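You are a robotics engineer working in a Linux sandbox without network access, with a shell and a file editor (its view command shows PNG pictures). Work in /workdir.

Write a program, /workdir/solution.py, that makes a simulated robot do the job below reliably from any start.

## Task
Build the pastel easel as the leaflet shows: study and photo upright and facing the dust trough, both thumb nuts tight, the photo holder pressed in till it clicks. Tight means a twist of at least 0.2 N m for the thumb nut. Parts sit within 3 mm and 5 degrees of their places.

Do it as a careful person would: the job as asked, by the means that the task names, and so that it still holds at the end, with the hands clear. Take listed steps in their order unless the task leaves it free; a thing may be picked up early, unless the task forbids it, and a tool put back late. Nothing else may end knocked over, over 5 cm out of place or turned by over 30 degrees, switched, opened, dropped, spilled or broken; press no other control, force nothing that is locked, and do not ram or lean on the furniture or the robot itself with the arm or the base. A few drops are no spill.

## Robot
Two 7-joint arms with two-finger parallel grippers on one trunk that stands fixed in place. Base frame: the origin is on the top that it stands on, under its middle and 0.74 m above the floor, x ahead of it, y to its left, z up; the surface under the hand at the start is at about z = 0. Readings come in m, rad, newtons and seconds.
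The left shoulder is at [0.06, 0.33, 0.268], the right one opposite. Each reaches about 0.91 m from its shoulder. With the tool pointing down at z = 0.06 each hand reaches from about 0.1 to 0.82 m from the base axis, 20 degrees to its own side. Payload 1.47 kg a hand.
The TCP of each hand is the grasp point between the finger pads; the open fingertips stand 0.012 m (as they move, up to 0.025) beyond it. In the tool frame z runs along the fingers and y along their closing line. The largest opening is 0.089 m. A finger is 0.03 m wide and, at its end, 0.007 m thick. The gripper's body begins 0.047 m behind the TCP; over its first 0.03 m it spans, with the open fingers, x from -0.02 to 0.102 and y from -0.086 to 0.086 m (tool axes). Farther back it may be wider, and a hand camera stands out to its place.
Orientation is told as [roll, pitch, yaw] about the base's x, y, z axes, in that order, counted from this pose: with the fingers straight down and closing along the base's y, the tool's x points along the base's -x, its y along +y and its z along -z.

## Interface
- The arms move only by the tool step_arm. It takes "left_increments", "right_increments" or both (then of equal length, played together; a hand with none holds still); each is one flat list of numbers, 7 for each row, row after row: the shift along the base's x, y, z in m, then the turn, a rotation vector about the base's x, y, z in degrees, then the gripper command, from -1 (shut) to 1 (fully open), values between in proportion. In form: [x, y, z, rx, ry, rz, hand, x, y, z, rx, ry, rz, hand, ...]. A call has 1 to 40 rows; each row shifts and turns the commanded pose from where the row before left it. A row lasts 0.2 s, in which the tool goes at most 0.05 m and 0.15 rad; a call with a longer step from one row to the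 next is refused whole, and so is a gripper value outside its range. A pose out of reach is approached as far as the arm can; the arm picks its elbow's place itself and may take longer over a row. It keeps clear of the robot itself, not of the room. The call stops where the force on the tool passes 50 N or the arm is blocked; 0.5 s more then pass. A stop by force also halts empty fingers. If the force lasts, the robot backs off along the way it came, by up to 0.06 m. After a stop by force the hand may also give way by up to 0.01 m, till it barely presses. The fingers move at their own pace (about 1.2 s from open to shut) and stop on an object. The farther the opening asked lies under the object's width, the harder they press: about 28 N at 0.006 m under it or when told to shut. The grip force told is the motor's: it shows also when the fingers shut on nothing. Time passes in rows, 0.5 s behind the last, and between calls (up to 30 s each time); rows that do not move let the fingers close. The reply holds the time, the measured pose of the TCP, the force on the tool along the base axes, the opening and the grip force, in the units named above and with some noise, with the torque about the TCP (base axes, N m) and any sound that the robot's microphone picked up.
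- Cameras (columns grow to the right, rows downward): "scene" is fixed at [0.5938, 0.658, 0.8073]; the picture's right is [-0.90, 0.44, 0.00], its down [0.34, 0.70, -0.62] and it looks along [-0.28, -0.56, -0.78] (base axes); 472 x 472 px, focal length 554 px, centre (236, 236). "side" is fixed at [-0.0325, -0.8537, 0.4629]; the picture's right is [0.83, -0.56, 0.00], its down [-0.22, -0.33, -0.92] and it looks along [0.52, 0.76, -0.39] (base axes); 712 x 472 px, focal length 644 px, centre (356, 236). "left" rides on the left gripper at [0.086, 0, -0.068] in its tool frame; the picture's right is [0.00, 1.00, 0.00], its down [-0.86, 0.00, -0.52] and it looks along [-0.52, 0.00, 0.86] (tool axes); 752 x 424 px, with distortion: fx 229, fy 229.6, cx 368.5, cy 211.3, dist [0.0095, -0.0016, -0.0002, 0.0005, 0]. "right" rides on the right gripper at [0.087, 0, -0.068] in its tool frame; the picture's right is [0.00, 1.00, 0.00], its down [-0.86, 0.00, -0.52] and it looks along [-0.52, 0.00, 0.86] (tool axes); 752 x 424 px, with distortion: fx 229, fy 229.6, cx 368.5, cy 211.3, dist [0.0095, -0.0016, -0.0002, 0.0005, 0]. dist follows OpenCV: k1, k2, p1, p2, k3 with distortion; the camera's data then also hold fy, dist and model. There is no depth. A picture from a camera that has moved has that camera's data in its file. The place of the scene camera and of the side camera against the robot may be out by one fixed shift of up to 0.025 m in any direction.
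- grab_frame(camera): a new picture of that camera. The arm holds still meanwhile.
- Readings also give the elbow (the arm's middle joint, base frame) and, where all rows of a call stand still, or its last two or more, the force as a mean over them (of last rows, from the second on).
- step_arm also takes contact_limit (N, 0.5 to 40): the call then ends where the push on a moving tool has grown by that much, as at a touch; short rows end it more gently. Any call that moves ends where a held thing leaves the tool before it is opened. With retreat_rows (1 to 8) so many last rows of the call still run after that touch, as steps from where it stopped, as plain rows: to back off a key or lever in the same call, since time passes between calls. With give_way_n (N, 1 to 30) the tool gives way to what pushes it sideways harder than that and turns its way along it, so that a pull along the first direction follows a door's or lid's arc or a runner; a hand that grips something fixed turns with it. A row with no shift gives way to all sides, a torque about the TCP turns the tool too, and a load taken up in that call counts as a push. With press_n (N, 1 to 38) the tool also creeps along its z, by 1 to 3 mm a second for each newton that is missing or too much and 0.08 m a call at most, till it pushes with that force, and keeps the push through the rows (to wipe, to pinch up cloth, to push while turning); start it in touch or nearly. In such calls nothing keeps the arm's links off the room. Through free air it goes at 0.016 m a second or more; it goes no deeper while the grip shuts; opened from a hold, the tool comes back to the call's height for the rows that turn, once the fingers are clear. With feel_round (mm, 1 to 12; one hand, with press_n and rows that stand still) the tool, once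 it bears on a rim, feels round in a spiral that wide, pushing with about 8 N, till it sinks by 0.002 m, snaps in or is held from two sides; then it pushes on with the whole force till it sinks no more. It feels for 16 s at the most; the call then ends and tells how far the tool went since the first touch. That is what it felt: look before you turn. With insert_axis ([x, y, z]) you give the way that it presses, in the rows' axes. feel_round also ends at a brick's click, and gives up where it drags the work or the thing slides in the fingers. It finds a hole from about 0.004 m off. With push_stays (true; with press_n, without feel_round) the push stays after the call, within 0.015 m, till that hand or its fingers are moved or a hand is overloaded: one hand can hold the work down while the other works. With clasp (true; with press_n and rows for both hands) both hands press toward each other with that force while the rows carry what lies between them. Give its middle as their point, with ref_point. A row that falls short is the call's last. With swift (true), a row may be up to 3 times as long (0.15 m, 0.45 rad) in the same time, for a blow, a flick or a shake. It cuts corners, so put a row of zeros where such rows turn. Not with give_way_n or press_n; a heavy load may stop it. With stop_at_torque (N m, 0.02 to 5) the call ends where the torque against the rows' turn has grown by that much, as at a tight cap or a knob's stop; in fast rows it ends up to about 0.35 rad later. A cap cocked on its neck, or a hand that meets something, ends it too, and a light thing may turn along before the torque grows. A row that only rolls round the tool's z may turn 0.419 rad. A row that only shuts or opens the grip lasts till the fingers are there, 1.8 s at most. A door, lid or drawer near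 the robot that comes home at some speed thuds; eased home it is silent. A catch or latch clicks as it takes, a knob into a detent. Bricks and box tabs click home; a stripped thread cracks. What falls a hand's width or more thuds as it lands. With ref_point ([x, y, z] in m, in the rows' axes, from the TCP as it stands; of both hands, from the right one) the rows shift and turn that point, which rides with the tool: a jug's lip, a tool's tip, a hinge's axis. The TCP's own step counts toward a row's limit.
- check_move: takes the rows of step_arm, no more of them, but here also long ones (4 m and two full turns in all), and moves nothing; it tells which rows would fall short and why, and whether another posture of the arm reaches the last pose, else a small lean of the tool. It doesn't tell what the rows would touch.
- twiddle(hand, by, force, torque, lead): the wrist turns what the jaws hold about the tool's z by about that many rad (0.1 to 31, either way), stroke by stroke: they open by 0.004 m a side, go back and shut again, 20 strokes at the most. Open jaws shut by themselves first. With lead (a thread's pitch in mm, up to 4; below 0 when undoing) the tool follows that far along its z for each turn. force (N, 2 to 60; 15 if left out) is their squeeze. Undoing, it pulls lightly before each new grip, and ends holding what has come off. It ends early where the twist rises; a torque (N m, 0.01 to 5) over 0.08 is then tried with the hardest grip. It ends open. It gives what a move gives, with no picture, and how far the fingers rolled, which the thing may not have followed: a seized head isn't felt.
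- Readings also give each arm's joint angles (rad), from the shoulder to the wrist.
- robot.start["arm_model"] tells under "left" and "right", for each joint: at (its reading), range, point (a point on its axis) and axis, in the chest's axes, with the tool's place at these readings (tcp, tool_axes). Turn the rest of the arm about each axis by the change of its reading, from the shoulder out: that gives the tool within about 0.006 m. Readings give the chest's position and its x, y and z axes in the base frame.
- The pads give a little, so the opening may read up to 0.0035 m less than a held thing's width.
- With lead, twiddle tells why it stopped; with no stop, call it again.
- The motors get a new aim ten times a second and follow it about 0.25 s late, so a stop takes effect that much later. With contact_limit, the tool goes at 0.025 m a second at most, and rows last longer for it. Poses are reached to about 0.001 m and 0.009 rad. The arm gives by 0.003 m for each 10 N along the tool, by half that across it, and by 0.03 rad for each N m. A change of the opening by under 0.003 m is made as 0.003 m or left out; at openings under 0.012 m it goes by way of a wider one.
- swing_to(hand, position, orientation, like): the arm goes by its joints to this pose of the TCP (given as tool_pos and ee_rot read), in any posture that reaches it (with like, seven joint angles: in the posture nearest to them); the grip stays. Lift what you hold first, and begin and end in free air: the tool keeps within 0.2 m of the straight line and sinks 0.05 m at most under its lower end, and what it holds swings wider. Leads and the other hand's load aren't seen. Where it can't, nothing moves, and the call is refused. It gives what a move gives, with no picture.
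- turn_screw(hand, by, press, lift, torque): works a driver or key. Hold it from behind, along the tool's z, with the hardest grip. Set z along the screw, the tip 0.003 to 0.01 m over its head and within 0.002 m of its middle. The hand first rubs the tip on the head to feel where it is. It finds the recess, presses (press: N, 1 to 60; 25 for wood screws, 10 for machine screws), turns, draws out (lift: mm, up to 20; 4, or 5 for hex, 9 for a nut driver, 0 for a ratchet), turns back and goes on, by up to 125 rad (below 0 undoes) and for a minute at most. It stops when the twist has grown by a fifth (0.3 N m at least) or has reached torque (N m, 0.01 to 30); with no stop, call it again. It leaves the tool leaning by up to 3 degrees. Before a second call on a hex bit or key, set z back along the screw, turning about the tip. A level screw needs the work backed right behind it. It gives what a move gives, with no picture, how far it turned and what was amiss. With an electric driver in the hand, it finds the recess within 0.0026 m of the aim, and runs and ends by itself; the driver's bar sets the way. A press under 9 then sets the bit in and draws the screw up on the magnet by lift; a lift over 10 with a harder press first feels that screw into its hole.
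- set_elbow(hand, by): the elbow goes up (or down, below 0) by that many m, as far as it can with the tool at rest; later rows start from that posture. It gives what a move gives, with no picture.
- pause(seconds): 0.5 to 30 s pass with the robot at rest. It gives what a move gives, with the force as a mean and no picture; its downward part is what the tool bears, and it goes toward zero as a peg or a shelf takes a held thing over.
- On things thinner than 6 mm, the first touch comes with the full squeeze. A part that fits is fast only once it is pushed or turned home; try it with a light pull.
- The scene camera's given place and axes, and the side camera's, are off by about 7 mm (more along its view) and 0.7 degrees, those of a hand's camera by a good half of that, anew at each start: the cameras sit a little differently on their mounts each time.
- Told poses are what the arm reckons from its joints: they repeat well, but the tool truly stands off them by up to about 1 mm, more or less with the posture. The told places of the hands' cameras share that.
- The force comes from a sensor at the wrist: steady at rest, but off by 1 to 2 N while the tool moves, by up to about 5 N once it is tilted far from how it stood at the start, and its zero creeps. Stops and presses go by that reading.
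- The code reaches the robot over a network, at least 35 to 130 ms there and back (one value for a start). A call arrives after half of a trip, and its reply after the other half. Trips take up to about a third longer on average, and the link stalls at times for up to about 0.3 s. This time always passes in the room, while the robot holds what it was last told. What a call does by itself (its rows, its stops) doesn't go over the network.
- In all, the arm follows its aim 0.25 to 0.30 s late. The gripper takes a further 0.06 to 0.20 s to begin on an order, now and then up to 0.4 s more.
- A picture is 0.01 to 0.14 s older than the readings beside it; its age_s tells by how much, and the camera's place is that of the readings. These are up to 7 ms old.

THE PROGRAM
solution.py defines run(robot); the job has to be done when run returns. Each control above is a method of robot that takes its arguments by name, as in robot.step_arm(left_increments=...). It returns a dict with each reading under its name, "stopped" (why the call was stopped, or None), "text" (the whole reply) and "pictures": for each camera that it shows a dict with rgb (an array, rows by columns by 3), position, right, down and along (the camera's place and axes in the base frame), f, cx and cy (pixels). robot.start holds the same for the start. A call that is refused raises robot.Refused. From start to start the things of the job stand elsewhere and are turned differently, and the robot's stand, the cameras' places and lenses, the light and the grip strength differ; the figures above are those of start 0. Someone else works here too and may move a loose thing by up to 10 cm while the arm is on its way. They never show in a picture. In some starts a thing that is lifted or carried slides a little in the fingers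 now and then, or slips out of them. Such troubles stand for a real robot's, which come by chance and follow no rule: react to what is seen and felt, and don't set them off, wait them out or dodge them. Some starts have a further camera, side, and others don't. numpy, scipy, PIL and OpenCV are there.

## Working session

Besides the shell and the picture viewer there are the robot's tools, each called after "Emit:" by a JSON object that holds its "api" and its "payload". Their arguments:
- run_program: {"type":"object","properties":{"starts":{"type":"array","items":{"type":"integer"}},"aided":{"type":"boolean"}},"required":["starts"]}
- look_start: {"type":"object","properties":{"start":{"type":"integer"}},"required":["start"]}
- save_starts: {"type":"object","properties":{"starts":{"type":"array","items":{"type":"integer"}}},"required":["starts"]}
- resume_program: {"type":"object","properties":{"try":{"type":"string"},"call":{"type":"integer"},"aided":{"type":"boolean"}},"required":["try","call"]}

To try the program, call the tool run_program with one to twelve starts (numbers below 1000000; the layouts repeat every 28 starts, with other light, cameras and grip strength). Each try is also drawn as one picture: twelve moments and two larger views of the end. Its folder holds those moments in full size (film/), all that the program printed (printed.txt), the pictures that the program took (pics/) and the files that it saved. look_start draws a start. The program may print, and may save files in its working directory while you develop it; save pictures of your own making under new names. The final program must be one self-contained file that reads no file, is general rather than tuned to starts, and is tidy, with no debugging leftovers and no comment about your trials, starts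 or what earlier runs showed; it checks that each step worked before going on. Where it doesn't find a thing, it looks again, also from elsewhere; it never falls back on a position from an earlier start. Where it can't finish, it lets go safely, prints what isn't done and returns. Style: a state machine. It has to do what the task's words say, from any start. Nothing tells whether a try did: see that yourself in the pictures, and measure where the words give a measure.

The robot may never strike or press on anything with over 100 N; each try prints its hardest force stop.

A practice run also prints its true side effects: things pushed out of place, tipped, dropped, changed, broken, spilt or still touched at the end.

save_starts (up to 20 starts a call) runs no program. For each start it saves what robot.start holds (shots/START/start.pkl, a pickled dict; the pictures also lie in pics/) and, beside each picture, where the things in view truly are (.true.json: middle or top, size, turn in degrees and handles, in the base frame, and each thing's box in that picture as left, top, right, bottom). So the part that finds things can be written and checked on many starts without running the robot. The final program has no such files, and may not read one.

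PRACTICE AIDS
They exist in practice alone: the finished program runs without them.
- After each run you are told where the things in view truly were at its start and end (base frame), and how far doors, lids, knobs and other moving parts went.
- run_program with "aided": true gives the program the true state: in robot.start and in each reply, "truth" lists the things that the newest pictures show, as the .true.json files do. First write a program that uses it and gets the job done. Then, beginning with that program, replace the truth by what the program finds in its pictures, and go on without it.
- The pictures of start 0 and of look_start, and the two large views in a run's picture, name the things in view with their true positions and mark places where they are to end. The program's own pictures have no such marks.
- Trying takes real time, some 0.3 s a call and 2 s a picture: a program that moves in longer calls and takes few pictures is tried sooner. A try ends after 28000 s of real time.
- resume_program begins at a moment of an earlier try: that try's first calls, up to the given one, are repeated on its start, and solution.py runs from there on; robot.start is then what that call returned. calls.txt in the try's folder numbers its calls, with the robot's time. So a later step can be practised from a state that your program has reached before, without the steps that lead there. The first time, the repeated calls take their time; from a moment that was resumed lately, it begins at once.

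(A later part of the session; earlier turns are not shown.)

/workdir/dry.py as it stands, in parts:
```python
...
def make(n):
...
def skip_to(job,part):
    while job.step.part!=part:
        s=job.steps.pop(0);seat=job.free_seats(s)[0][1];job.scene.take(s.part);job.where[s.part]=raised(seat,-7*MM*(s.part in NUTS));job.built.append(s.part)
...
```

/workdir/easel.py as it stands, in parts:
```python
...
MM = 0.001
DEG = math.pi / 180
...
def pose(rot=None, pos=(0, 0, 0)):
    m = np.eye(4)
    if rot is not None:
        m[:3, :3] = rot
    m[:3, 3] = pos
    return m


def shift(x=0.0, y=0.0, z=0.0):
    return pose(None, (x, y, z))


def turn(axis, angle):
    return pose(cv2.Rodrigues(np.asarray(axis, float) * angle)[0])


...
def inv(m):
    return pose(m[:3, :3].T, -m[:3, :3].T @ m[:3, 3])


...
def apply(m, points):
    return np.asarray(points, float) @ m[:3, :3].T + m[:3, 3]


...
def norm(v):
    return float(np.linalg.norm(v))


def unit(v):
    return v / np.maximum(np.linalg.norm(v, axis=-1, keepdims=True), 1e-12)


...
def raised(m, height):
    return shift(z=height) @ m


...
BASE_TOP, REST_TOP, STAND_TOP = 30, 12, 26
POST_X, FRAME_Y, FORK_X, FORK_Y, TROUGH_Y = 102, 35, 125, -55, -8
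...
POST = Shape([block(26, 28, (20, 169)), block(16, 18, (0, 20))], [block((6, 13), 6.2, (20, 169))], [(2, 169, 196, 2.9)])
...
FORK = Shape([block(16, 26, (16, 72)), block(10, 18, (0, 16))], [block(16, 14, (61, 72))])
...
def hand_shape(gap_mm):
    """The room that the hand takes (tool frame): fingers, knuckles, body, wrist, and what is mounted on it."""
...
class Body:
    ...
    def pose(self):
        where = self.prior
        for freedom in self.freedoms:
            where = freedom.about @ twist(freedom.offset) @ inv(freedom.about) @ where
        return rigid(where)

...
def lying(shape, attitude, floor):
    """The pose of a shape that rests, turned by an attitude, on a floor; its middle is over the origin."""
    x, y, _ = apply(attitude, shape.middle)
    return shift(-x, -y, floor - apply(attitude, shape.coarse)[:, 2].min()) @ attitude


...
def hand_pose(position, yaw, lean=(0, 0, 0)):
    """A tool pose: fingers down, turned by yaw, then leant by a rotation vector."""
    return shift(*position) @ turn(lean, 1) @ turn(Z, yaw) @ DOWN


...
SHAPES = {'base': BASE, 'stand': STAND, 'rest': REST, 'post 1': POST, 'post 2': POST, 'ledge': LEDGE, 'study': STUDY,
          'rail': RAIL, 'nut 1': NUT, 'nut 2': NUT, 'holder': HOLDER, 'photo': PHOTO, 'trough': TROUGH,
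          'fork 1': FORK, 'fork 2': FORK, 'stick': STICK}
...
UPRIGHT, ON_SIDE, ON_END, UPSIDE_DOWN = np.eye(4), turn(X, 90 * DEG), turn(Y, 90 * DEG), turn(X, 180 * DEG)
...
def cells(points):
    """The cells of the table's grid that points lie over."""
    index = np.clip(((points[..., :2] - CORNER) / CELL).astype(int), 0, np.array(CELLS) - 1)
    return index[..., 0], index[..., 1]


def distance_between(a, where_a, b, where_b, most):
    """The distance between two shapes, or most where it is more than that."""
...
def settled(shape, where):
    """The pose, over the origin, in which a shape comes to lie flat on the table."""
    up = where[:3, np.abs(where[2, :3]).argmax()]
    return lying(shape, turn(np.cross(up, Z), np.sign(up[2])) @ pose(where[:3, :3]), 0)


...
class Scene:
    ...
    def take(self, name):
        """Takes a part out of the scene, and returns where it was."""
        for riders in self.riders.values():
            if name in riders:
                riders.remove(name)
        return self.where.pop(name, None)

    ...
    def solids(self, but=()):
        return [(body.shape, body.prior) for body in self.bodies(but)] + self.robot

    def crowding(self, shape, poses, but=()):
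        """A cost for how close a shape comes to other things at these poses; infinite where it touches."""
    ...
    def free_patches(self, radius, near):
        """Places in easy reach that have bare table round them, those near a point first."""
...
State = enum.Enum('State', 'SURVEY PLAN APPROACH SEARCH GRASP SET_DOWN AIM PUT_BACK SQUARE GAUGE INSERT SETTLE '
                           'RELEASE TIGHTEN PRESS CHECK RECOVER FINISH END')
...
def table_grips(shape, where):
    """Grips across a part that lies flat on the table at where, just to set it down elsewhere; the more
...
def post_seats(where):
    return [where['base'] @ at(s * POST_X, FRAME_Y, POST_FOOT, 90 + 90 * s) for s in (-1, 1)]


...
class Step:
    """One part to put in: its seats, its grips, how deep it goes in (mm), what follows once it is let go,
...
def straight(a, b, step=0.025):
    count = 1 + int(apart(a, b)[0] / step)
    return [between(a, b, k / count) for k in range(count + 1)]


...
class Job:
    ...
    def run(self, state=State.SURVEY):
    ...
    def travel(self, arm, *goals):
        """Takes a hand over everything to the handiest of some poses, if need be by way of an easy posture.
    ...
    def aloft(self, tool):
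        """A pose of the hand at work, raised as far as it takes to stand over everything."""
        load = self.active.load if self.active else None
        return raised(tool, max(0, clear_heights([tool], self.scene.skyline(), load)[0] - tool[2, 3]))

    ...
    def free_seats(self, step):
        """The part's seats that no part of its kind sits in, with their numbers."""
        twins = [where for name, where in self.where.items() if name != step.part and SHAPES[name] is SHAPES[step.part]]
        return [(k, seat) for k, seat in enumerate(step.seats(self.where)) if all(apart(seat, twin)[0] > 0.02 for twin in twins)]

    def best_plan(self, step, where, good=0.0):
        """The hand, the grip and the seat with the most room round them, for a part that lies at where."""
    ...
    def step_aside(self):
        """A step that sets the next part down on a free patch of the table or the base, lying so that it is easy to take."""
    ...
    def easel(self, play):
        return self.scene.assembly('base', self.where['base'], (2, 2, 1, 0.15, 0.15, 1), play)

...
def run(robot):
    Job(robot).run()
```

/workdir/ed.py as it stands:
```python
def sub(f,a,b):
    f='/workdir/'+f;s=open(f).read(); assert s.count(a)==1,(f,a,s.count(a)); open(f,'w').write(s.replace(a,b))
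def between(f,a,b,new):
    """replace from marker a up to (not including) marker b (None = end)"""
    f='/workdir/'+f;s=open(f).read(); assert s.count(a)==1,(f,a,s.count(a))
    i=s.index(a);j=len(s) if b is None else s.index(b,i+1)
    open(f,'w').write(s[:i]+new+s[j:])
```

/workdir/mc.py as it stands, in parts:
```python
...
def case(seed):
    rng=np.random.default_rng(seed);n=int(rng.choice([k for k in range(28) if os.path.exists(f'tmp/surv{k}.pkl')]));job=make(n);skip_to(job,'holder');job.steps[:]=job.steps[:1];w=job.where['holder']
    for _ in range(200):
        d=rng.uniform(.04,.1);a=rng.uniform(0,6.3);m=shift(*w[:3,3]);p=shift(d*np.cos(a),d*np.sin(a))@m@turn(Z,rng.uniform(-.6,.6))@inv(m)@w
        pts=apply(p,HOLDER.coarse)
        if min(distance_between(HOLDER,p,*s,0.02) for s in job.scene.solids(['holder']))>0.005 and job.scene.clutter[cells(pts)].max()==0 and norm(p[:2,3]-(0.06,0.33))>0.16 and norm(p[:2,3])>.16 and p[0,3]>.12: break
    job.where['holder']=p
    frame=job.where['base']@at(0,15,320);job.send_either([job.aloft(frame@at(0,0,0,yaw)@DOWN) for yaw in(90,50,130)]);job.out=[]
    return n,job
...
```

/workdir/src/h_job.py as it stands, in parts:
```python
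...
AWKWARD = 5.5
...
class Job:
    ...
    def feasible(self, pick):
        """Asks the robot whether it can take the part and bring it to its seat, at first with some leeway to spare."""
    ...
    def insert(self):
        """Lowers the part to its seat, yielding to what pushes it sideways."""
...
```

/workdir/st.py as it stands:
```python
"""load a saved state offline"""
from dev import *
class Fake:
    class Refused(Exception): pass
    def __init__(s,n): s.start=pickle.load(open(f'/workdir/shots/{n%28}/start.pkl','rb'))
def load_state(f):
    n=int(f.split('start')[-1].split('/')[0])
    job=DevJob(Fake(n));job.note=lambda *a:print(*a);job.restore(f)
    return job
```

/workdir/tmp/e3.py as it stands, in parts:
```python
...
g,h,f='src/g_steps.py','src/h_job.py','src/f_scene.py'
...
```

View /workdir/runs/031_start111/film.png

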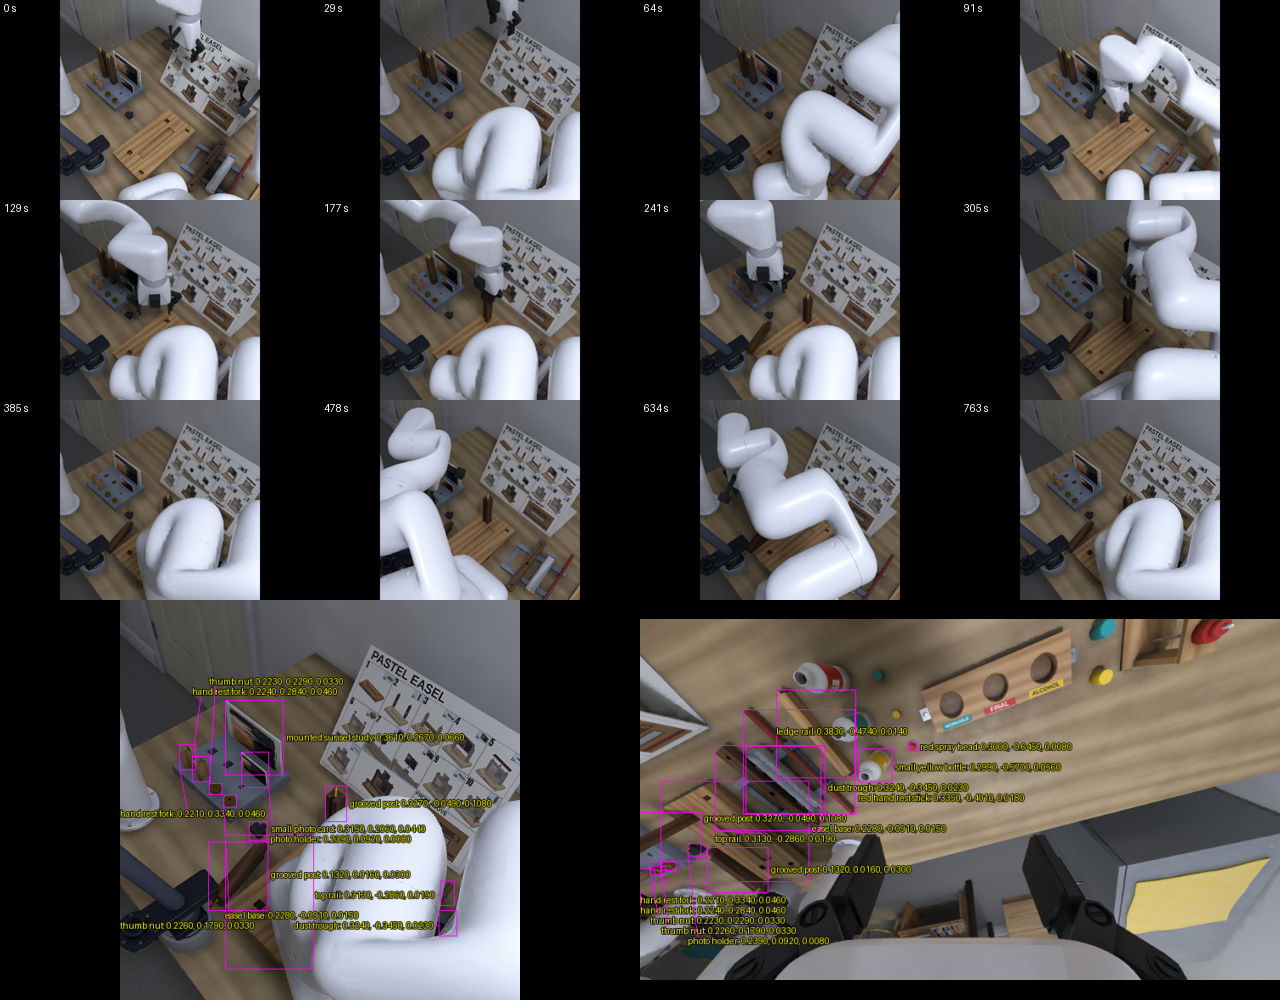

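```bash
cd /workdir && awk '$2>185 && $2<275' runs/031_start111/calls.txt | cut -c1-120 | tr '\n' ';' ; ls runs/031_start111/film; ls runs/031_start111/pics/*.png | xargs -n1 basename | tr '\n' ' '
```

```text
107 186.9 s step_arm;108 188.2 s step_arm;109 189.8 s step_arm;110 189.9 s check_move;111 193.5 s step_arm;112 193.6 s grab_frame;113 194.0 s check_move;114 198.6 s step_arm;115 198.7 s grab_frame;116 198.8 s check_move;117 202.7 s step_arm;118 202.8 s grab_frame;119 202.9 s check_move;120 204.6 s step_arm;121 205.4 s step_arm;122 208.2 s step_arm;123 209.7 s step_arm;124 211.7 s step_arm;125 211.8 s check_move;126 215.8 s step_arm;127 217.4 s step_arm;128 219.7 s step_arm;129 219.8 s check_move;130 227.2 s step_arm;131 227.3 s grab_frame;132 227.5 s check_move;133 231.9 s step_arm;134 232.0 s grab_frame;135 232.2 s check_move;136 236.6 s step_arm;137 236.7 s grab_frame;138 241.2 s step_arm;139 242.1 s step_arm;140 242.2 s check_move;141 246.6 s step_arm;142 246.7 s grab_frame;143 246.9 s check_move;144 249.7 s step_arm;145 249.8 s grab_frame;146 249.9 s check_move;147 252.8 s step_arm;148 252.9 s grab_frame;149 253.0 s check_move;150 256.9 s step_arm;151 257.0 s grab_frame;152 257.1 s check_move;153 260.0 s step_arm;154 260.1 s grab_frame;155 260.2 s check_move;156 263.1 s step_arm;157 263.1 s grab_frame;158 263.3 s check_move;159 266.3 s step_arm;160 266.4 s grab_frame;161 266.5 s check_move;162 269.4 s step_arm;163 269.5 s grab_frame;164 269.6 s check_move;165 272.4 s step_arm;166 272.6 s grab_frame;167 272.7 s check_move;00_0s.png
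01_29s.png
02_64s.png
03_91s.png
04_129s.png
05_177s.png
06_241s.png
07_305s.png
08_385s.png
09_478s.png
10_634s.png
11_763s.png
000_left.png 000_right.png 000_scene.png 000_side.png 008_left.png 012_left.png 015_left.png 019_left.png 022_left.png 026_left.png 029_left.png 033_left.png 036_left.png 044_right.png 047_right.png 051_right.png 054_right.png 058_right.png 061_right.png 065_right.png 068_right.png 072_right.png 077_right.png 080_right.png 084_right.png 093_left.png 096_left.png 100_left.png 104_left.png 108_left.png 119_left.png 122_left.png 134_left.png 138_left.png 141_left.png 156_left.png 159_left.png 162_left.png 168_left.png 171_left.png 174_left.png 178_left.png 181_left.png 184_left.png 187_left.png 190_left.png 194_left.png 200_right.png 204_right.png 207_right.png 210_right.png 213_right.png 216_right.png 220_right.png 223_right.png 226_right.png 234_right.png 238_right.png 241_right.png 250_left.png 253_left.png 256_left.png 260_left.png 263_left.png 266_left.png 269_left.png 272_left.png 275_left.png 282_right.png 285_right.png 288_right.png 291_right.png 294_right.png 298_right.png 301_right.png 304_right.png 307_right.png 316_right.png 319_right.png 323_right.png 332_right.png 336_right.png 339_right.png 349_right.png 352_right.png 355_right.png 365_right.png 368_right.png 371_right.png 381_right.png 384_right.png 387_right.png 397_right.png 400_right.png 403_right.png 413_right.png 416_right.png 419_right.png 428_right.png 432_right.png 435_right.png 444_right.png 447_right.png 451_right.png 
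```

```bash
cd /workdir && python -c "
import cv2,numpy as np
P='runs/031_start111/pics/'
ims=[cv2.imread(P+n+'.png') for n in ('141_left','156_left','159_left','162_left','234_right','238_right')]
cv2.imwrite('tmp/a.png',np.vstack([np.hstack(ims[k:k+2]) for k in (0,2,4)]))"
```

```text
(no output)
```

View /workdir/tmp/a.png

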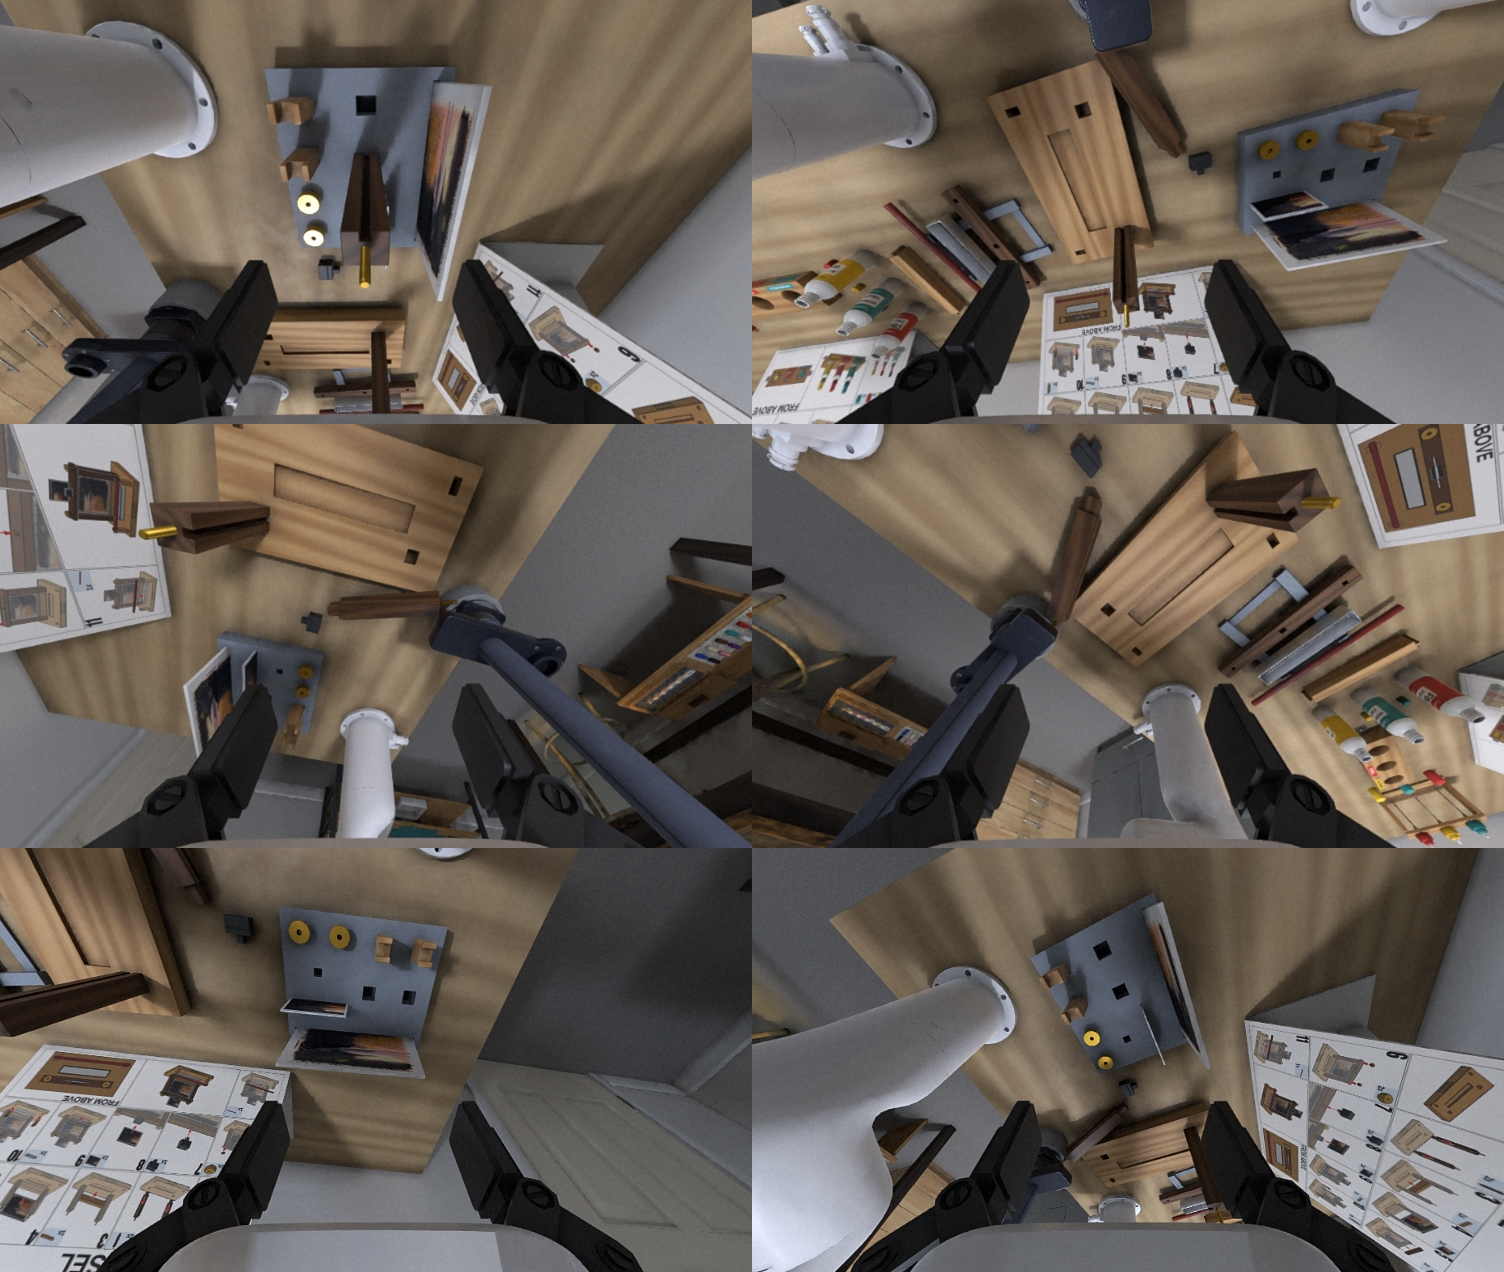

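```bash
cd /workdir && cat > endcheck.py <<'E'
"""endcheck.py FILE: rows 'start: base; post; fork; post; fork; study; ledge; rail; photo; trough; stick; nut; nut; holder', each 'x y z yaw' in mm/deg"""
import sys,numpy as np
names='post fork post fork study ledge rail photo trough stick nut nut holder'.split()
ideal=dict(post=(102,35,108),fork=(125,-55,50),study=(0,35,118),ledge=(0,35,44),rail=(0,35,186),photo=(0,35,230),trough=(0,-8,36),stick=(0,-55,81),nut=(102,35,200),holder=(0,35,198.5))
for line in open(sys.argv[1]):
    s,rest=line.split(':');v=np.array([[float(x) for x in p.split()] for p in rest.split(';')]);b=v[0];best=None
    for yaw in b[3]+np.linspace(-.5,.5,11):
        c,n=np.cos(np.radians(yaw)),np.sin(np.radians(yaw));out=[]
        for nm,p in zip(names,v[1:]):
            d=p[:2]-b[:2];q=np.array([c*d[0]+n*d[1],-n*d[0]+c*d[1],p[2]]);i=np.array(ideal[nm],float);i[0]*=np.sign(q[0])
            per=360 if nm in('study','photo','post') else 180
            a=0 if nm=='nut' else (p[3]-yaw-(180 if nm=='post' and q[0]>0 else 0)+per/2)%per-per/2
            out.append((np.linalg.norm(q-i),abs(a),nm))
        if best is None or sum(o[0]**2 for o in out)<sum(o[0]**2 for o in best): best=out
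    w=max(best);a=max(best,key=lambda o:o[1]);print(s,f'worst {w[0]:.1f} mm ({w[2]}), {a[1]:.1f} deg ({a[2]})')
E
cat > tmp/e031.txt <<'E'
117:225 -102 15 67;232 6 108 -115;324 -8 50 -113;154 -183 108 66;228 -239 50 -113;192 -88 118 68;193 -89 44 68;194 -88 187 68;194 -89 231 67;233 -106 35 -113;277 -122 81 -112;232 5 201 0;154 -183 201 0;194 -88 199 -112
92:314 1 15 -48;408 -51 108 129;356 -129 50 -48;272 100 108 -50;190 58 50 131;340 25 118 -48;340 25 44 132;340 24 187 132;340 24 232 -47;308 -5 35 132;274 -36 81 132;272 100 201 0;408 -51 201 0;340 24 200 -48
104:264 -120 15 -179;367 -153 108 179;138 -68 50 2;163 -158 108 -1;387 -62 50 -179;265 -155 118 -178;265 -155 44 -178;265 -156 187 -179;264 -156 231 -178;264 -111 35 1;262 -65 81 1;367 -153 201 0;163 -158 201 0;265 -156 199 1
107:352 53 15 83;305 -44 108 81;392 -77 50 -97;329 158 108 -99;422 171 50 84;317 58 118 83;317 57 44 83;317 57 187 -96;317 57 231 84;361 52 35 -97;407 46 81 83;329 158 201 0;305 -44 201 0;317 57 199 -96
116:311 47 15 -172;417 26 108 -175;428 118 50 -172;215 -1 108 5;180 85 50 -172;316 12 118 -172;316 12 44 8;316 13 187 8;315 14 231 -172;310 56 35 8;304 101 81 -172;215 -1 201 0;416 26 201 0;316 13 200 8
90:293 33 15 -17;207 96 108 -19;158 18 50 162;401 36 108 161;397 -57 50 163;304 67 118 -17;304 66 44 163;304 66 187 -17;304 66 231 -17;291 25 35 163;277 -19 81 -18;401 36 201 0;207 96 201 0;304 66 200 -17
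93:323 -74 15 150;217 -53 108 -33;459 -89 50 -30;394 -155 108 147;243 37 50 -30;305 -104 118 150;305 -104 44 150;305 -105 187 150;306 -104 231 150;328 -66 35 150;350 -25 81 -30;394 -155 201 0;217 -53 201 0;305 -105 200 -30
95:232 -45 15 -3;335 -16 108 175;354 -107 50 177;132 -5 108 -5;104 -94 50 177;234 -11 118 -3;233 -11 44 -3;233 -10 187 178;234 -11 231 -2;232 -54 35 177;229 -101 81 177;335 -16 201 0;132 -5 201 0;233 -10 200 178
96:352 -20 15 -177;252 -60 108 1;224 29 50 3;455 -50 108 -179;474 41 50 3;354 -55 118 -177;353 -55 44 3;354 -55 187 3;354 -55 231 -177;351 -11 35 3;348 35 81 -177;455 -50 201 0;252 -60 201 0;354 -55 200 3
97:270 88 15 -142;371 123 108 -144;334 209 50 -142;211 -2 108 36;137 55 50 38;291 61 118 -142;291 61 44 38;292 61 187 38;290 61 232 -141;264 95 35 38;235 132 81 38;371 123 201 0;211 -2 201 0;292 61 200 -141
114:301 108 15 -18;214 172 108 -20;404 18 50 162;409 111 108 160;165 93 50 162;312 142 118 -17;311 142 44 -17;311 142 187 163;311 143 231 -17;297 100 35 162;284 56 81 162;409 111 201 0;214 172 201 0;311 142 200 163
E
python endcheck.py tmp/e031.txt; cat dry.py; cat x_drop.py
```

```text
117 worst 1.8 mm (rail), 2.5 deg (post)
92 worst 2.0 mm (photo), 2.9 deg (post)
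104 worst 1.7 mm (photo), 2.4 deg (post)
107 worst 1.5 mm (trough), 2.2 deg (post)
116 worst 2.1 mm (photo), 2.6 deg (post)
90 worst 1.6 mm (holder), 1.6 deg (post)
93 worst 1.8 mm (trough), 2.9 deg (post)
95 worst 1.7 mm (holder), 2.0 deg (post)
96 worst 1.5 mm (trough), 1.9 deg (post)
97 worst 2.6 mm (photo), 2.0 deg (post)
114 worst 2.0 mm (photo), 2.5 deg (post)
"""kinematic dry run: dry.py START[:x,y,yaw of holder] ...  (uses tmp/survN.pkl when there)"""
from dev import *
from st import Fake
import types
class B:
    seen=True;gone=False
    def __init__(s,p=None,shape=None): s.pose=p;s.shape=shape
def put(arm,q,p):
    r=arm.rig.reading;r[arm.side+'_joint angles']=q;r[arm.side+'_tool_pos']=p[:3,3].copy()
    r[arm.side+'_ee_rot']=Rotation.from_matrix((p@DOWN)[:3,:3]).as_euler('xyz')
def fine(a,way):
    out=[]
    for b in way:
        d,t=apart(a,b);n=1+int(max(d/0.03,t/0.15));out+=[between(a,b,(k+1)/n) for k in range(n)];a=b
    return out
def move(arm,*way,**k):
    if way:
        q=arm.chain.follow(arm.joints,fine(arm.aim,way))
        if not q: return 'unreachable'
        arm.rig.job.rows+=len(arm.rows(way,k.get('pace',0.045),1))+3
        put(arm,q[-1],way[-1]);arm.aim=way[-1]
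    c=arm.rig.job.choice
    arm.rig.reading[arm.side+'_finger_gap']=max((arm.grip+1)/2*FULL_GAP,c.grip.width if c and arm.grip==-1 else 0)
def raise_elbow(arm):
    q=arm.joints
    if abs(q[4])<0.3: return
    for _ in range(60):
        tool,pts,ax=arm.chain.forward(q);J=np.vstack([np.cross(ax,tool[:3,3]-pts).T,ax.T]);n=np.linalg.svd(J)[2][-1]*0.04
        h=[arm.chain.forward(q+s*n)[1][3,2] for s in(-1,0,1)]
        if np.argmax(h)==1: break
        r=arm.chain.follow(q+n*(np.argmax(h)-1),[arm.aim])
        if not r: break
        q=r[0]
    put(arm,q,arm.aim)
def swing(arm,goal):
    q=np.array(EASY_POSTURE);q=arm.chain.follow(q,fine(arm.chain.forward(q)[0],[goal]))[-1];put(arm,q,goal);arm.aim=goal;arm.rig.job.out.append('swing')
Arm.swing=swing
Body.seen=True;easel.gone=lambda *b:False;easel.fit=lambda *a,**k:None
Arm.move=move;Arm.raise_elbow=raise_elbow;Arm.look=lambda a:None
Arm.can_follow=lambda a,way:bool(a.chain.follow(a.joints,fine(a.aim,way)))
class Dry(Job):
    rows=0
    def note(s,*a):
        if a[0]=='plan': s.out+=[f"{a[1].replace(' ','')}{'' if s.step.depth else '>'}:{a[2]:.1f}{a[3][0]}{a[4]}"]*bool(a[2]>2 or a[1]=='holder' or os.environ.get('ALL'))
        elif a[0] in('SETBACK','UNWIND','BANNED'): s.out.append('['+(s.step.part if s.steps else '')+' '+' '.join(map(str,a[:1] if a[0]=='UNWIND' else a)).replace('SETBACK ','').replace('there is ','')+']')
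    def enter(s,st): pass
    def miss(s,t): pass
    def locate(s,*a,**k): return True
    def refine(s,bodies,*a,**k): return {n:B() for n in bodies}
    def has_slid(s,v): return False
    def ways_slid(s,v): return np.zeros((1,3)),s.arm.load.taken[None],np.zeros(1)
    def press(s):
        top=s.where["holder"]@shift(z=HOLDER.hi[2]);a=s.send_either([raised(top@at(0,0,0,yaw)@DOWN,fingertip(0)+0.025) for yaw in(90,270)]);a.go(raised(a.aim,-0.025));a.go(raised(a.aim,0.025));return State.CHECK
    def held(s,v): return B(s.arm.load.where)
    def lower(s,line,h,pace,limit):
        s.active.go(raised(line,max(h,0)));s.rig.clicked=True;return max(h,0)
    def search(s): return State.PLAN
    def tighten(s):
        s.rig.call=lambda *a,**k:dict(text='fingers rolled: 38.0',stopped='the twist at the wrist rose to the torque asked for')
        a=s.arm;r=Job.tighten(s);s.out.append(f"T{a.side[0]}{s.arm.side[0]}{s.arm.chain.polar(s.seat)[1]:.2f}/{s.rig.other(s.arm).chain.polar(s.seat)[1]:.2f}");return r
    def check(s):
        frame=s.where['base']@at(0,15,320)
        s.send_either([s.aloft(frame@at(0,0,0,yaw)@DOWN) for yaw in(90,50,130)])
        s.steps.pop(0);s.begin_step();return State.PLAN if s.steps else State.FINISH
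    def report(s): s.out.append('DONE' if not s.steps else 'FAILED '+s.step.part)
def make(n):
    job=Dry(Fake(n));job.rig.job=job;job.out=[];job.surveyed=True;job.rig.reading=dict(job.rig.reading);t=truth_all(n)
    if os.path.exists(f'tmp/surv{n}.pkl'):
        w,job.scene.clutter,job.scene.bare=pickle.load(open(f'tmp/surv{n}.pkl','rb'));job.where.update(w)
        W=truth_where(t)
        if 'holder' in W: job.where['holder']=W['holder']
    else:
        job.where.update(fill(truth_where(t)));job.scene.clutter=truth_clutter(t)
        job.scene.bare[35:95,45:155]=True
    job.park(job.rig.right);job.park(job.rig.left)
    return job
def skip_to(job,part):
    while job.step.part!=part:
        s=job.steps.pop(0);seat=job.free_seats(s)[0][1];job.scene.take(s.part);job.where[s.part]=raised(seat,-7*MM*(s.part in NUTS));job.built.append(s.part)
if __name__=='__main__':
    for a in sys.argv[1:]:
        t0=time.time();job=make(int(a))
        if os.environ.get('ONLY'): skip_to(job,os.environ['ONLY']);job.steps[:]=job.steps[:1];job.out.append(str(job.where[job.step.part][:2,3].round(2)))
        job.run(State.PLAN)
        print(a,' '.join(job.out)[:300],job.out[-1],f'rows {job.rows} {time.time()-t0:.0f}s',flush=True)
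"""dev only: practise the recovery of fallen parts"""
import sys,os,re
sys.path.insert(0,'/workdir')
from dev import *
CASES={60:('post 1',.5),61:('post 1',.8),62:('post 1',.35),63:('post 1',1.),64:('post 1',.65),65:('fork 1',.5),66:('fork 1',.8),67:('fork 1',1.),68:('fork 1',.3),69:('trough',.6)}
class Drop(DevJob):
    dropped=False
    def aim(self):
        if self.dropped: return DevJob.aim(self)
        self.dropped=True;arm=self.arm
        goal=way_in(self.step,self.choice.grip,self.seat)[0]
        way=next(routes(arm,arm.aim,arm.joints,goal,self.scene.skyline(),arm.load))[0]
        arm.go(*way[:max(1,int(len(way)*self.f))],still=0)
        self.note('DROP at',arm.pose[:3,3])
        arm.set_gap(arm.gap+0.004);arm.set_gap(0)
def run(robot):
    n=int(re.search(r'start(\d+)',os.getcwd()).group(1))
    job=Drop(robot);part,job.f=CASES[n];job.steps=[s for s in STEPS if s.part==part]
    try: job.run()
    except Exception:
        job.note('CRASH',traceback.format_exc());raise
```

```bash
cd /workdir && ls tmp/surv*.pkl | wc -l; cat > t_111.py <<'E'
from dry import *
job=make(27);skip_to(job,'post 2');job.steps[:]=job.steps[:1]
job.where['post 1']=post_seats(job.where)[1]
job.scene.take('post 2')
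for roll in (0,90,180,270):
    p=shift(0.132,0.016,0.030)@turn(Z,(112+90)*DEG+0*DEG)
    d=np.array([0.132-0.19,0.016-0.09,0]);d=unit(d);d=unit(d+Z*0.17)
    x=unit(np.cross(Z,d));w=pose(np.column_stack([x,np.cross(d,x),d]),(0.132,0.016,0.030))@turn(Z,roll*DEG)@shift(*-POST.middle)
    job.where['post 2']=w
    print('low',apply(w,POST.coarse)[:,2].min(), 'tenon',w[:3,3], 'stud',apply(w,[0,0,0.196]))
    print(' direct',job.best_plan(job.step,w).cost)
    aside=job.step_aside();print(' spots',len(aside.seats(None)),'grips',len(aside.grips))
    cs=[job.scene.crowding(hand_shape(round(g.opening/MM)),straight(raised(w@g.tool,0.2),w@g.tool),['post 2']) for g in aside.grips]
    print(' finite',np.isfinite(cs).sum(),np.sort(cs)[:5]);print(' detour',job.best_plan(aside,w).cost)
E
python t_111.py
```

```text
23
low 0.0031255696197807735 tenon [0.192 0.092 0.014] stud [ 0.072 -0.06   0.046]
 direct inf
 spots 7 grips 70
 finite 43 [0. 0. 0. 0. 0.]
 detour 0.7375867694612774
low 0.00411142546645059 tenon [0.192 0.092 0.014] stud [ 0.072 -0.06   0.046]
 direct inf
 spots 8 grips 70
 finite 37 [0. 0. 0. 0. 0.]
 detour 0.7451289509842809
low 0.0031255696197807718 tenon [0.192 0.092 0.014] stud [ 0.072 -0.06   0.046]
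 direct inf
 spots 0 grips 70
 finite 43 [0. 0. 0. 0. 0.]
 detour inf
low 0.004111425466450588 tenon [0.192 0.092 0.014] stud [ 0.072 -0.06   0.046]
 direct inf
 spots 0 grips 70
 finite 37 [0. 0. 0. 0. 0.]
 detour inf
```

```bash
cd /workdir && cat ed.py && cat > mcp.py <<'E'
"""mcp.py PART a b: dry run for a part fallen flat somewhere along its way"""
from dry import *
def case(part,seed):
    rng=np.random.default_rng(seed);n=int(rng.choice([k for k in range(28) if os.path.exists(f'tmp/surv{k}.pkl')]));job=make(n)
    if part[-1]=='2':
        skip_to(job,part[:-1]+'1');s=job.step;seat=s.seats(job.where)[job.best_plan(s,job.where[s.part]).seat]
        job.steps.pop(0);job.scene.take(s.part);job.where[s.part]=seat;job.built.append(s.part)
    else: skip_to(job,part)
    job.steps[:]=job.steps[:1];sh=SHAPES[part];a=job.scene.take(part)[:3,3];seats=job.free_seats(job.step);b=seats[rng.integers(len(seats))][1][:3,3]
    for _ in range(3000):
        c=a+(b-a)*rng.uniform(.2,1)+rng.normal(0,.06,3);floor=rng.choice([0,0,BASE_TOP*MM])
        p=shift(c[0],c[1])@turn(Z,rng.uniform(0,6.3))@lying(sh,ON_SIDE@turn(Z,90*DEG*rng.integers(4)),floor)
        if floor and (np.abs(apply(inv(job.where['base']),[c[0],c[1],0])[:2])>(.13,.06)).any(): continue
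        if min(distance_between(sh,raised(p,0.004),*s,0.02) for s in job.scene.solids())>0.002 and job.scene.clutter[cells(apply(p,sh.coarse))].max()==0 and c[0]>.08: break
    job.where[part]=p;job.active=job.rig.left
    job.travel(job.rig.left,job.aloft(hand_pose((max(c[0],.3),c[1],.29),math.pi)));job.out=[]
    return n,job
if __name__=='__main__':
  part=sys.argv[1];os.environ['ALL']='1'
  for seed in range(int(sys.argv[2]),int(sys.argv[3])):
    n,job=case(part,seed);p=job.where[part];t0=time.time()
    import easel;easel.MOST_SETBACKS=1
    job.run(State.PLAN)
    print(seed,n,apply(p,SHAPES[part].middle).round(2),'up',p[2,:2].round(),' '.join(job.out).replace(part.replace(' ',''),'').replace('[%s UNWIND] '%part,'').replace('swing ','')[:110],job.out[-1][:6],f'{time.time()-t0:.0f}s',flush=True)
E
(timeout 560 python mcp.py 'post 2' 0 16 > tmp/p2_old.txt 2>&1 & timeout 560 python mcp.py 'post 1' 100 116 > tmp/p1_old.txt 2>&1; wait); cat tmp/p2_old.txt tmp/p1_old.txt | cut -c1-190
```

```text
def sub(f,a,b):
    f='/workdir/'+f;s=open(f).read(); assert s.count(a)==1,(f,a,s.count(a)); open(f,'w').write(s.replace(a,b))
def between(f,a,b,new):
    """replace from marker a up to (not including) marker b (None = end)"""
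    f='/workdir/'+f;s=open(f).read(); assert s.count(a)==1,(f,a,s.count(a))
    i=s.index(a);j=len(s) if b is None else s.index(b,i+1)
    open(f,'w').write(s[:i]+new+s[j:])
0 20 [0.26 0.1  0.01] up [1. 0.] >:1.0l37 :5.4l18 DONE DONE 2s
1 11 [0.11 0.15 0.01] up [1. 0.] >:0.8l35 :5.8r18 DONE DONE 2s
2 20 [0.33 0.   0.01] up [0. 1.] :5.0r13 DONE DONE 0s
3 19 [0.22 0.26 0.01] up [ 0. -1.] >:2.5l4 :5.9r14 DONE DONE 2s
4 17 [0.15 0.2  0.01] up [ 0. -1.] >:1.4l2 :4.7r15 DONE DONE 2s
5 16 [0.33 0.14 0.04] up [1. 0.] >:1.0l0 :4.3l18 DONE DONE 1s
6 11 [0.13 0.11 0.01] up [ 0. -1.] [post 2 PLAN no way to hold the post 2] [post 2 PLAN no way to hold the post 2] FAILED post 2 FAILED 3s
7 22 [0.18 0.34 0.01] up [-1. -0.] [post 2 PLAN no way to hold the post 2] [post 2 PLAN no way to hold the post 2] FAILED post 2 FAILED 2s
8 17 [0.16 0.16 0.01] up [ 0. -1.] :8.6r15 DONE DONE 1s
9 10 [0.17 0.07 0.04] up [ 0. -1.] :6.6r14 DONE DONE 0s
10 18 [0.21 0.16 0.04] up [ 0. -1.] :4.1l15 DONE DONE 0s
11 3 [0.46 0.19 0.01] up [ 0. -1.] :3.2l14 DONE DONE 0s
12 15 [ 0.36 -0.07  0.04] up [-1. -0.] :4.2r17 DONE DONE 0s
13 21 [0.47 0.11 0.01] up [0. 1.] :11.9l12 DONE DONE 1s
14 3 [0.3  0.08 0.04] up [0. 1.] :4.3l13 DONE DONE 0s
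15 22 [0.3  0.08 0.04] up [-1. -0.] [post 2 PLAN no way to hold the post 2] [post 2 PLAN no way to hold the post 2] FAILED post 2 FAILED 2s
100 18 [0.17 0.16 0.04] up [ 0. -1.] :7.5r14 DONE DONE 1s
101 7 [0.33 0.08 0.04] up [1. 0.] :4.1l18 DONE DONE 0s
102 11 [0.11 0.23 0.01] up [1. 0.] >:3.7l51 :4.0r18 DONE DONE 2s
103 13 [0.38 0.28 0.01] up [0. 1.] >:3.0l43 :3.9l12 DONE DONE 2s
104 17 [0.43 0.18 0.01] up [0. 1.] :6.6l13 DONE DONE 0s
105 6 [0.3  0.05 0.04] up [1. 0.] :4.2l19 DONE DONE 0s
106 13 [0.29 0.07 0.04] up [-1. -0.] :5.0l16 DONE DONE 0s
107 2 [0.41 0.08 0.04] up [0. 1.] :12.2l13 DONE DONE 1s
108 0 [0.26 0.06 0.04] up [-1. -0.] :4.2l17 DONE DONE 0s
109 13 [0.27 0.1  0.04] up [0. 1.] :4.4l12 DONE DONE 0s
110 14 [0.47 0.1  0.01] up [-1. -0.] :11.9r16 DONE DONE 1s
111 11 [0.23 0.17 0.01] up [ 0. -1.] :7.6r14 DONE DONE 1s
112 4 [0.35 0.1  0.04] up [-1. -0.] :15.5l16 DONE DONE 1s
113 6 [0.2  0.05 0.04] up [1. 0.] :6.0r19 DONE DONE 0s
114 3 [0.48 0.18 0.01] up [-1. -0.] :11.1l16 DONE DONE 0s
115 15 [0.42 0.18 0.01] up [0. 1.] >:1.9l35 :5.3l13 DONE DONE 1s
```

```bash
cd /workdir && python - <<'E'
from ed import *
between('src/h_job.py',"        if choice.cost > AWKWARD and self.step.depth and self.asides < 3","        if choice.cost == math.inf:\n            self.banned.clear()",
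'''        toppled = self.where[self.step.part][2, 2] < 0.5
        if choice.cost > AWKWARD and self.step.depth and self.asides < 4 and (toppled or choice.cost == math.inf):
            for aside in self.detours():
                detour = self.best_plan(aside, self.where[aside.part])
                if detour.cost + 3 < choice.cost:
                    self.steps.insert(0, aside)
                    choice = detour
                    break
''')
between('src/h_job.py',"    def step_aside(self):","    def feasible(self, pick):",
'''    def detours(self):
        """Steps that make the next part easier to put in: to lay it elsewhere, to stand it up,
        or to lay it where it can be stood up."""
        step, shape = self.step, SHAPES[self.step.part]
        laid = settled(shape, self.where[step.part])
        yield self.step_aside(step, laid, table_grips(shape, laid), 2)
        if shape in (POST, FORK) and laid[2, 2] < 0.5:
            stand_up = self.step_aside(step, UPRIGHT, [grip for grip in step.grips if grip.back], 4)
            yield stand_up
            yield self.step_aside(stand_up, laid, table_grips(shape, laid), 2)

    def step_aside(self, step, attitude, grips, headings):
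        """A step that sets a part down on a free patch of the table or the base, turned so that another step is easy."""
        name, scene, shape = step.part, self.scene, SHAPES[step.part]
        easy = 3 + min((grip.cost for grip in step.grips if grip.back), default=0)
        patches = list(itertools.islice(scene.free_patches(shape.radius, apply(self.where[name], shape.middle)), 3))
        spots = []
        for patch in patches + [apply(self.where['base'], np.array([0, FORK_Y + 10, BASE_TOP]) * MM)]:
            turned = (shift(*patch) @ turn(Z, yaw * DEG) @ attitude for yaw in (0, 180, 90, 270, 45, 225, 135, 315))
            free = (spot for spot in turned if scene.crowding(shape, [raised(spot, MM)], [name, 'base']) < 1)
            spots += itertools.islice((spot for spot in free if self.best_plan(step, spot, easy).cost < easy), headings)
        return Step(name, lambda _: spots, grips, 0)

''')
E
python build.py; (timeout 560 python mcp.py 'post 2' 0 16 > tmp/p2_new.txt 2>&1 & timeout 560 python mcp.py 'post 1' 100 116 > tmp/p1_new.txt 2>&1; wait); cat tmp/p2_new.txt tmp/p1_new.txt | cut -c1-190
```

```text
0 20 [0.26 0.1  0.01] up [1. 0.] >:1.0l37 :5.4l18 DONE DONE 2s
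1 11 [0.11 0.15 0.01] up [1. 0.] >:0.8l35 >:0.7r0 :3.3r18 DONE DONE 4s
2 20 [0.33 0.   0.01] up [0. 1.] :5.0r13 DONE DONE 0s
3 19 [0.22 0.26 0.01] up [ 0. -1.] >:2.5l4 >:0.8l0 >:0.8l0 >:0.8l0 :5.9r14 DONE DONE 7s
4 17 [0.15 0.2  0.01] up [ 0. -1.] >:1.4l2 :4.7r15 DONE DONE 3s
5 16 [0.33 0.14 0.04] up [1. 0.] >:1.0l0 :4.3l18 DONE DONE 1s
6 11 [0.13 0.11 0.01] up [ 0. -1.] [post 2 PLAN no way to hold the post 2] [post 2 PLAN no way to hold the post 2] FAILED post 2 FAILED 19s
7 22 [0.18 0.34 0.01] up [-1. -0.] >:3.8l65 >:3.9l4 :0.1l0 DONE DONE 7s
8 17 [0.16 0.16 0.01] up [ 0. -1.] >:1.1l0 :4.4r15 DONE DONE 2s
9 10 [0.17 0.07 0.04] up [ 0. -1.] >:0.8l0 :5.3r14 DONE DONE 2s
10 18 [0.21 0.16 0.04] up [ 0. -1.] :4.1l15 DONE DONE 0s
11 3 [0.46 0.19 0.01] up [ 0. -1.] :3.2l14 DONE DONE 0s
12 15 [ 0.36 -0.07  0.04] up [-1. -0.] :4.2r17 DONE DONE 0s
13 21 [0.47 0.11 0.01] up [0. 1.] >:0.6l35 :5.0r12 DONE DONE 2s
14 3 [0.3  0.08 0.04] up [0. 1.] :4.3l13 DONE DONE 0s
15 22 [0.3  0.08 0.04] up [-1. -0.] >:4.5l5 :0.1l0 DONE DONE 3s
100 18 [0.17 0.16 0.04] up [ 0. -1.] >:0.9l35 :4.9l15 DONE DONE 2s
101 7 [0.33 0.08 0.04] up [1. 0.] :4.1l18 DONE DONE 0s
102 11 [0.11 0.23 0.01] up [1. 0.] >:3.7l51 :4.0r18 DONE DONE 2s
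103 13 [0.38 0.28 0.01] up [0. 1.] >:3.0l43 :3.9l12 DONE DONE 2s
104 17 [0.43 0.18 0.01] up [0. 1.] >:2.9l37 :4.2r13 DONE DONE 2s
105 6 [0.3  0.05 0.04] up [1. 0.] :4.2l19 DONE DONE 0s
106 13 [0.29 0.07 0.04] up [-1. -0.] :5.0l16 DONE DONE 0s
107 2 [0.41 0.08 0.04] up [0. 1.] >:0.7l35 :5.4l12 DONE DONE 2s
108 0 [0.26 0.06 0.04] up [-1. -0.] :4.2l17 DONE DONE 0s
109 13 [0.27 0.1  0.04] up [0. 1.] :4.4l12 DONE DONE 0s
110 14 [0.47 0.1  0.01] up [-1. -0.] >:2.7l17 :4.8l17 DONE DONE 2s
111 11 [0.23 0.17 0.01] up [ 0. -1.] >:1.4l0 :4.8r14 DONE DONE 3s
112 4 [0.35 0.1  0.04] up [-1. -0.] >:5.9r4 :0.2l0 DONE DONE 4s
113 6 [0.2  0.05 0.04] up [1. 0.] >:1.1l0 :4.0r18 DONE DONE 2s
114 3 [0.48 0.18 0.01] up [-1. -0.] >:3.4l47 :4.4r17 DONE DONE 2s
115 15 [0.42 0.18 0.01] up [0. 1.] >:1.9l35 :5.3l13 DONE DONE 2s
```

```bash
cd /workdir && python - <<'E'
from ed import *
sub('src/h_job.py',"for aside in self.detours():","for aside in self.detours(choice.cost):")
sub('src/h_job.py','''    def detours(self):
        """Steps that make the next part easier to put in: to lay it elsewhere, to stand it up,
        or to lay it where it can be stood up."""''','''    def detours(self, cost):
        """Steps that make the next part easier to put in: to lay it elsewhere or, where the direct way costs much,
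        to stand it up, or to lay it where it can be stood up."""''')
sub('src/h_job.py',"        if shape in (POST, FORK) and laid[2, 2] < 0.5:","        if shape in (POST, FORK) and laid[2, 2] < 0.5 and cost > AWKWARD + 3:")
sub('src/h_job.py',"easy = 3 + min((grip.cost for grip in step.grips if grip.back), default=0)","easy = min(AWKWARD, 3 + min((grip.cost for grip in step.grips if grip.back), default=0))")
E
python build.py; cat > t_p6.py <<'E'
from mcp import *
n,job=case(sys.argv[1],int(sys.argv[2]));name=sys.argv[1];w=job.where[name];sh=SHAPES[name]
print('base',fmt(job.where['base']),'stand',fmt(job.where['stand']),'ends',w[:3,3],apply(w,[0,0,sh.hi[2]]))
for aside in job.detours(99):
    cs=[job.scene.crowding(hand_shape(round(g.opening/MM)),straight(raised(w@g.tool,0.2),w@g.tool),[name]) for g in aside.grips]
    print('spots',[s[:3,3].round(2).tolist() for s in aside.seats(None)][::2],'finite',np.isfinite(cs).sum(),np.sort(cs)[:3],job.best_plan(aside,w).cost)
print([p.round(2) for p in job.scene.free_patches(sh.radius,w[:3,3])])
E
python t_p6.py 'post 2' 6
```

```text
base [231.7 -45.7   0. ] [ 0.    0.   -3.52] stand [410.6 219.1   0. ] [  0.     0.   -72.81] ends [0.04  0.065 0.014] [0.211 0.161 0.014]
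spots [] finite 43 [0. 0. 0.] inf
spots [[0.23, -0.48, 0.0], [0.23, -0.48, 0.0], [0.23, -0.09, 0.03], [0.23, -0.09, 0.03]] finite 2 [ 0.  0. inf] inf
spots [[0.14, -0.53, 0.01], [0.31, -0.04, 0.04]] finite 43 [0. 0. 0.] inf
[array([ 0.23, -0.48,  0.  ])]
```

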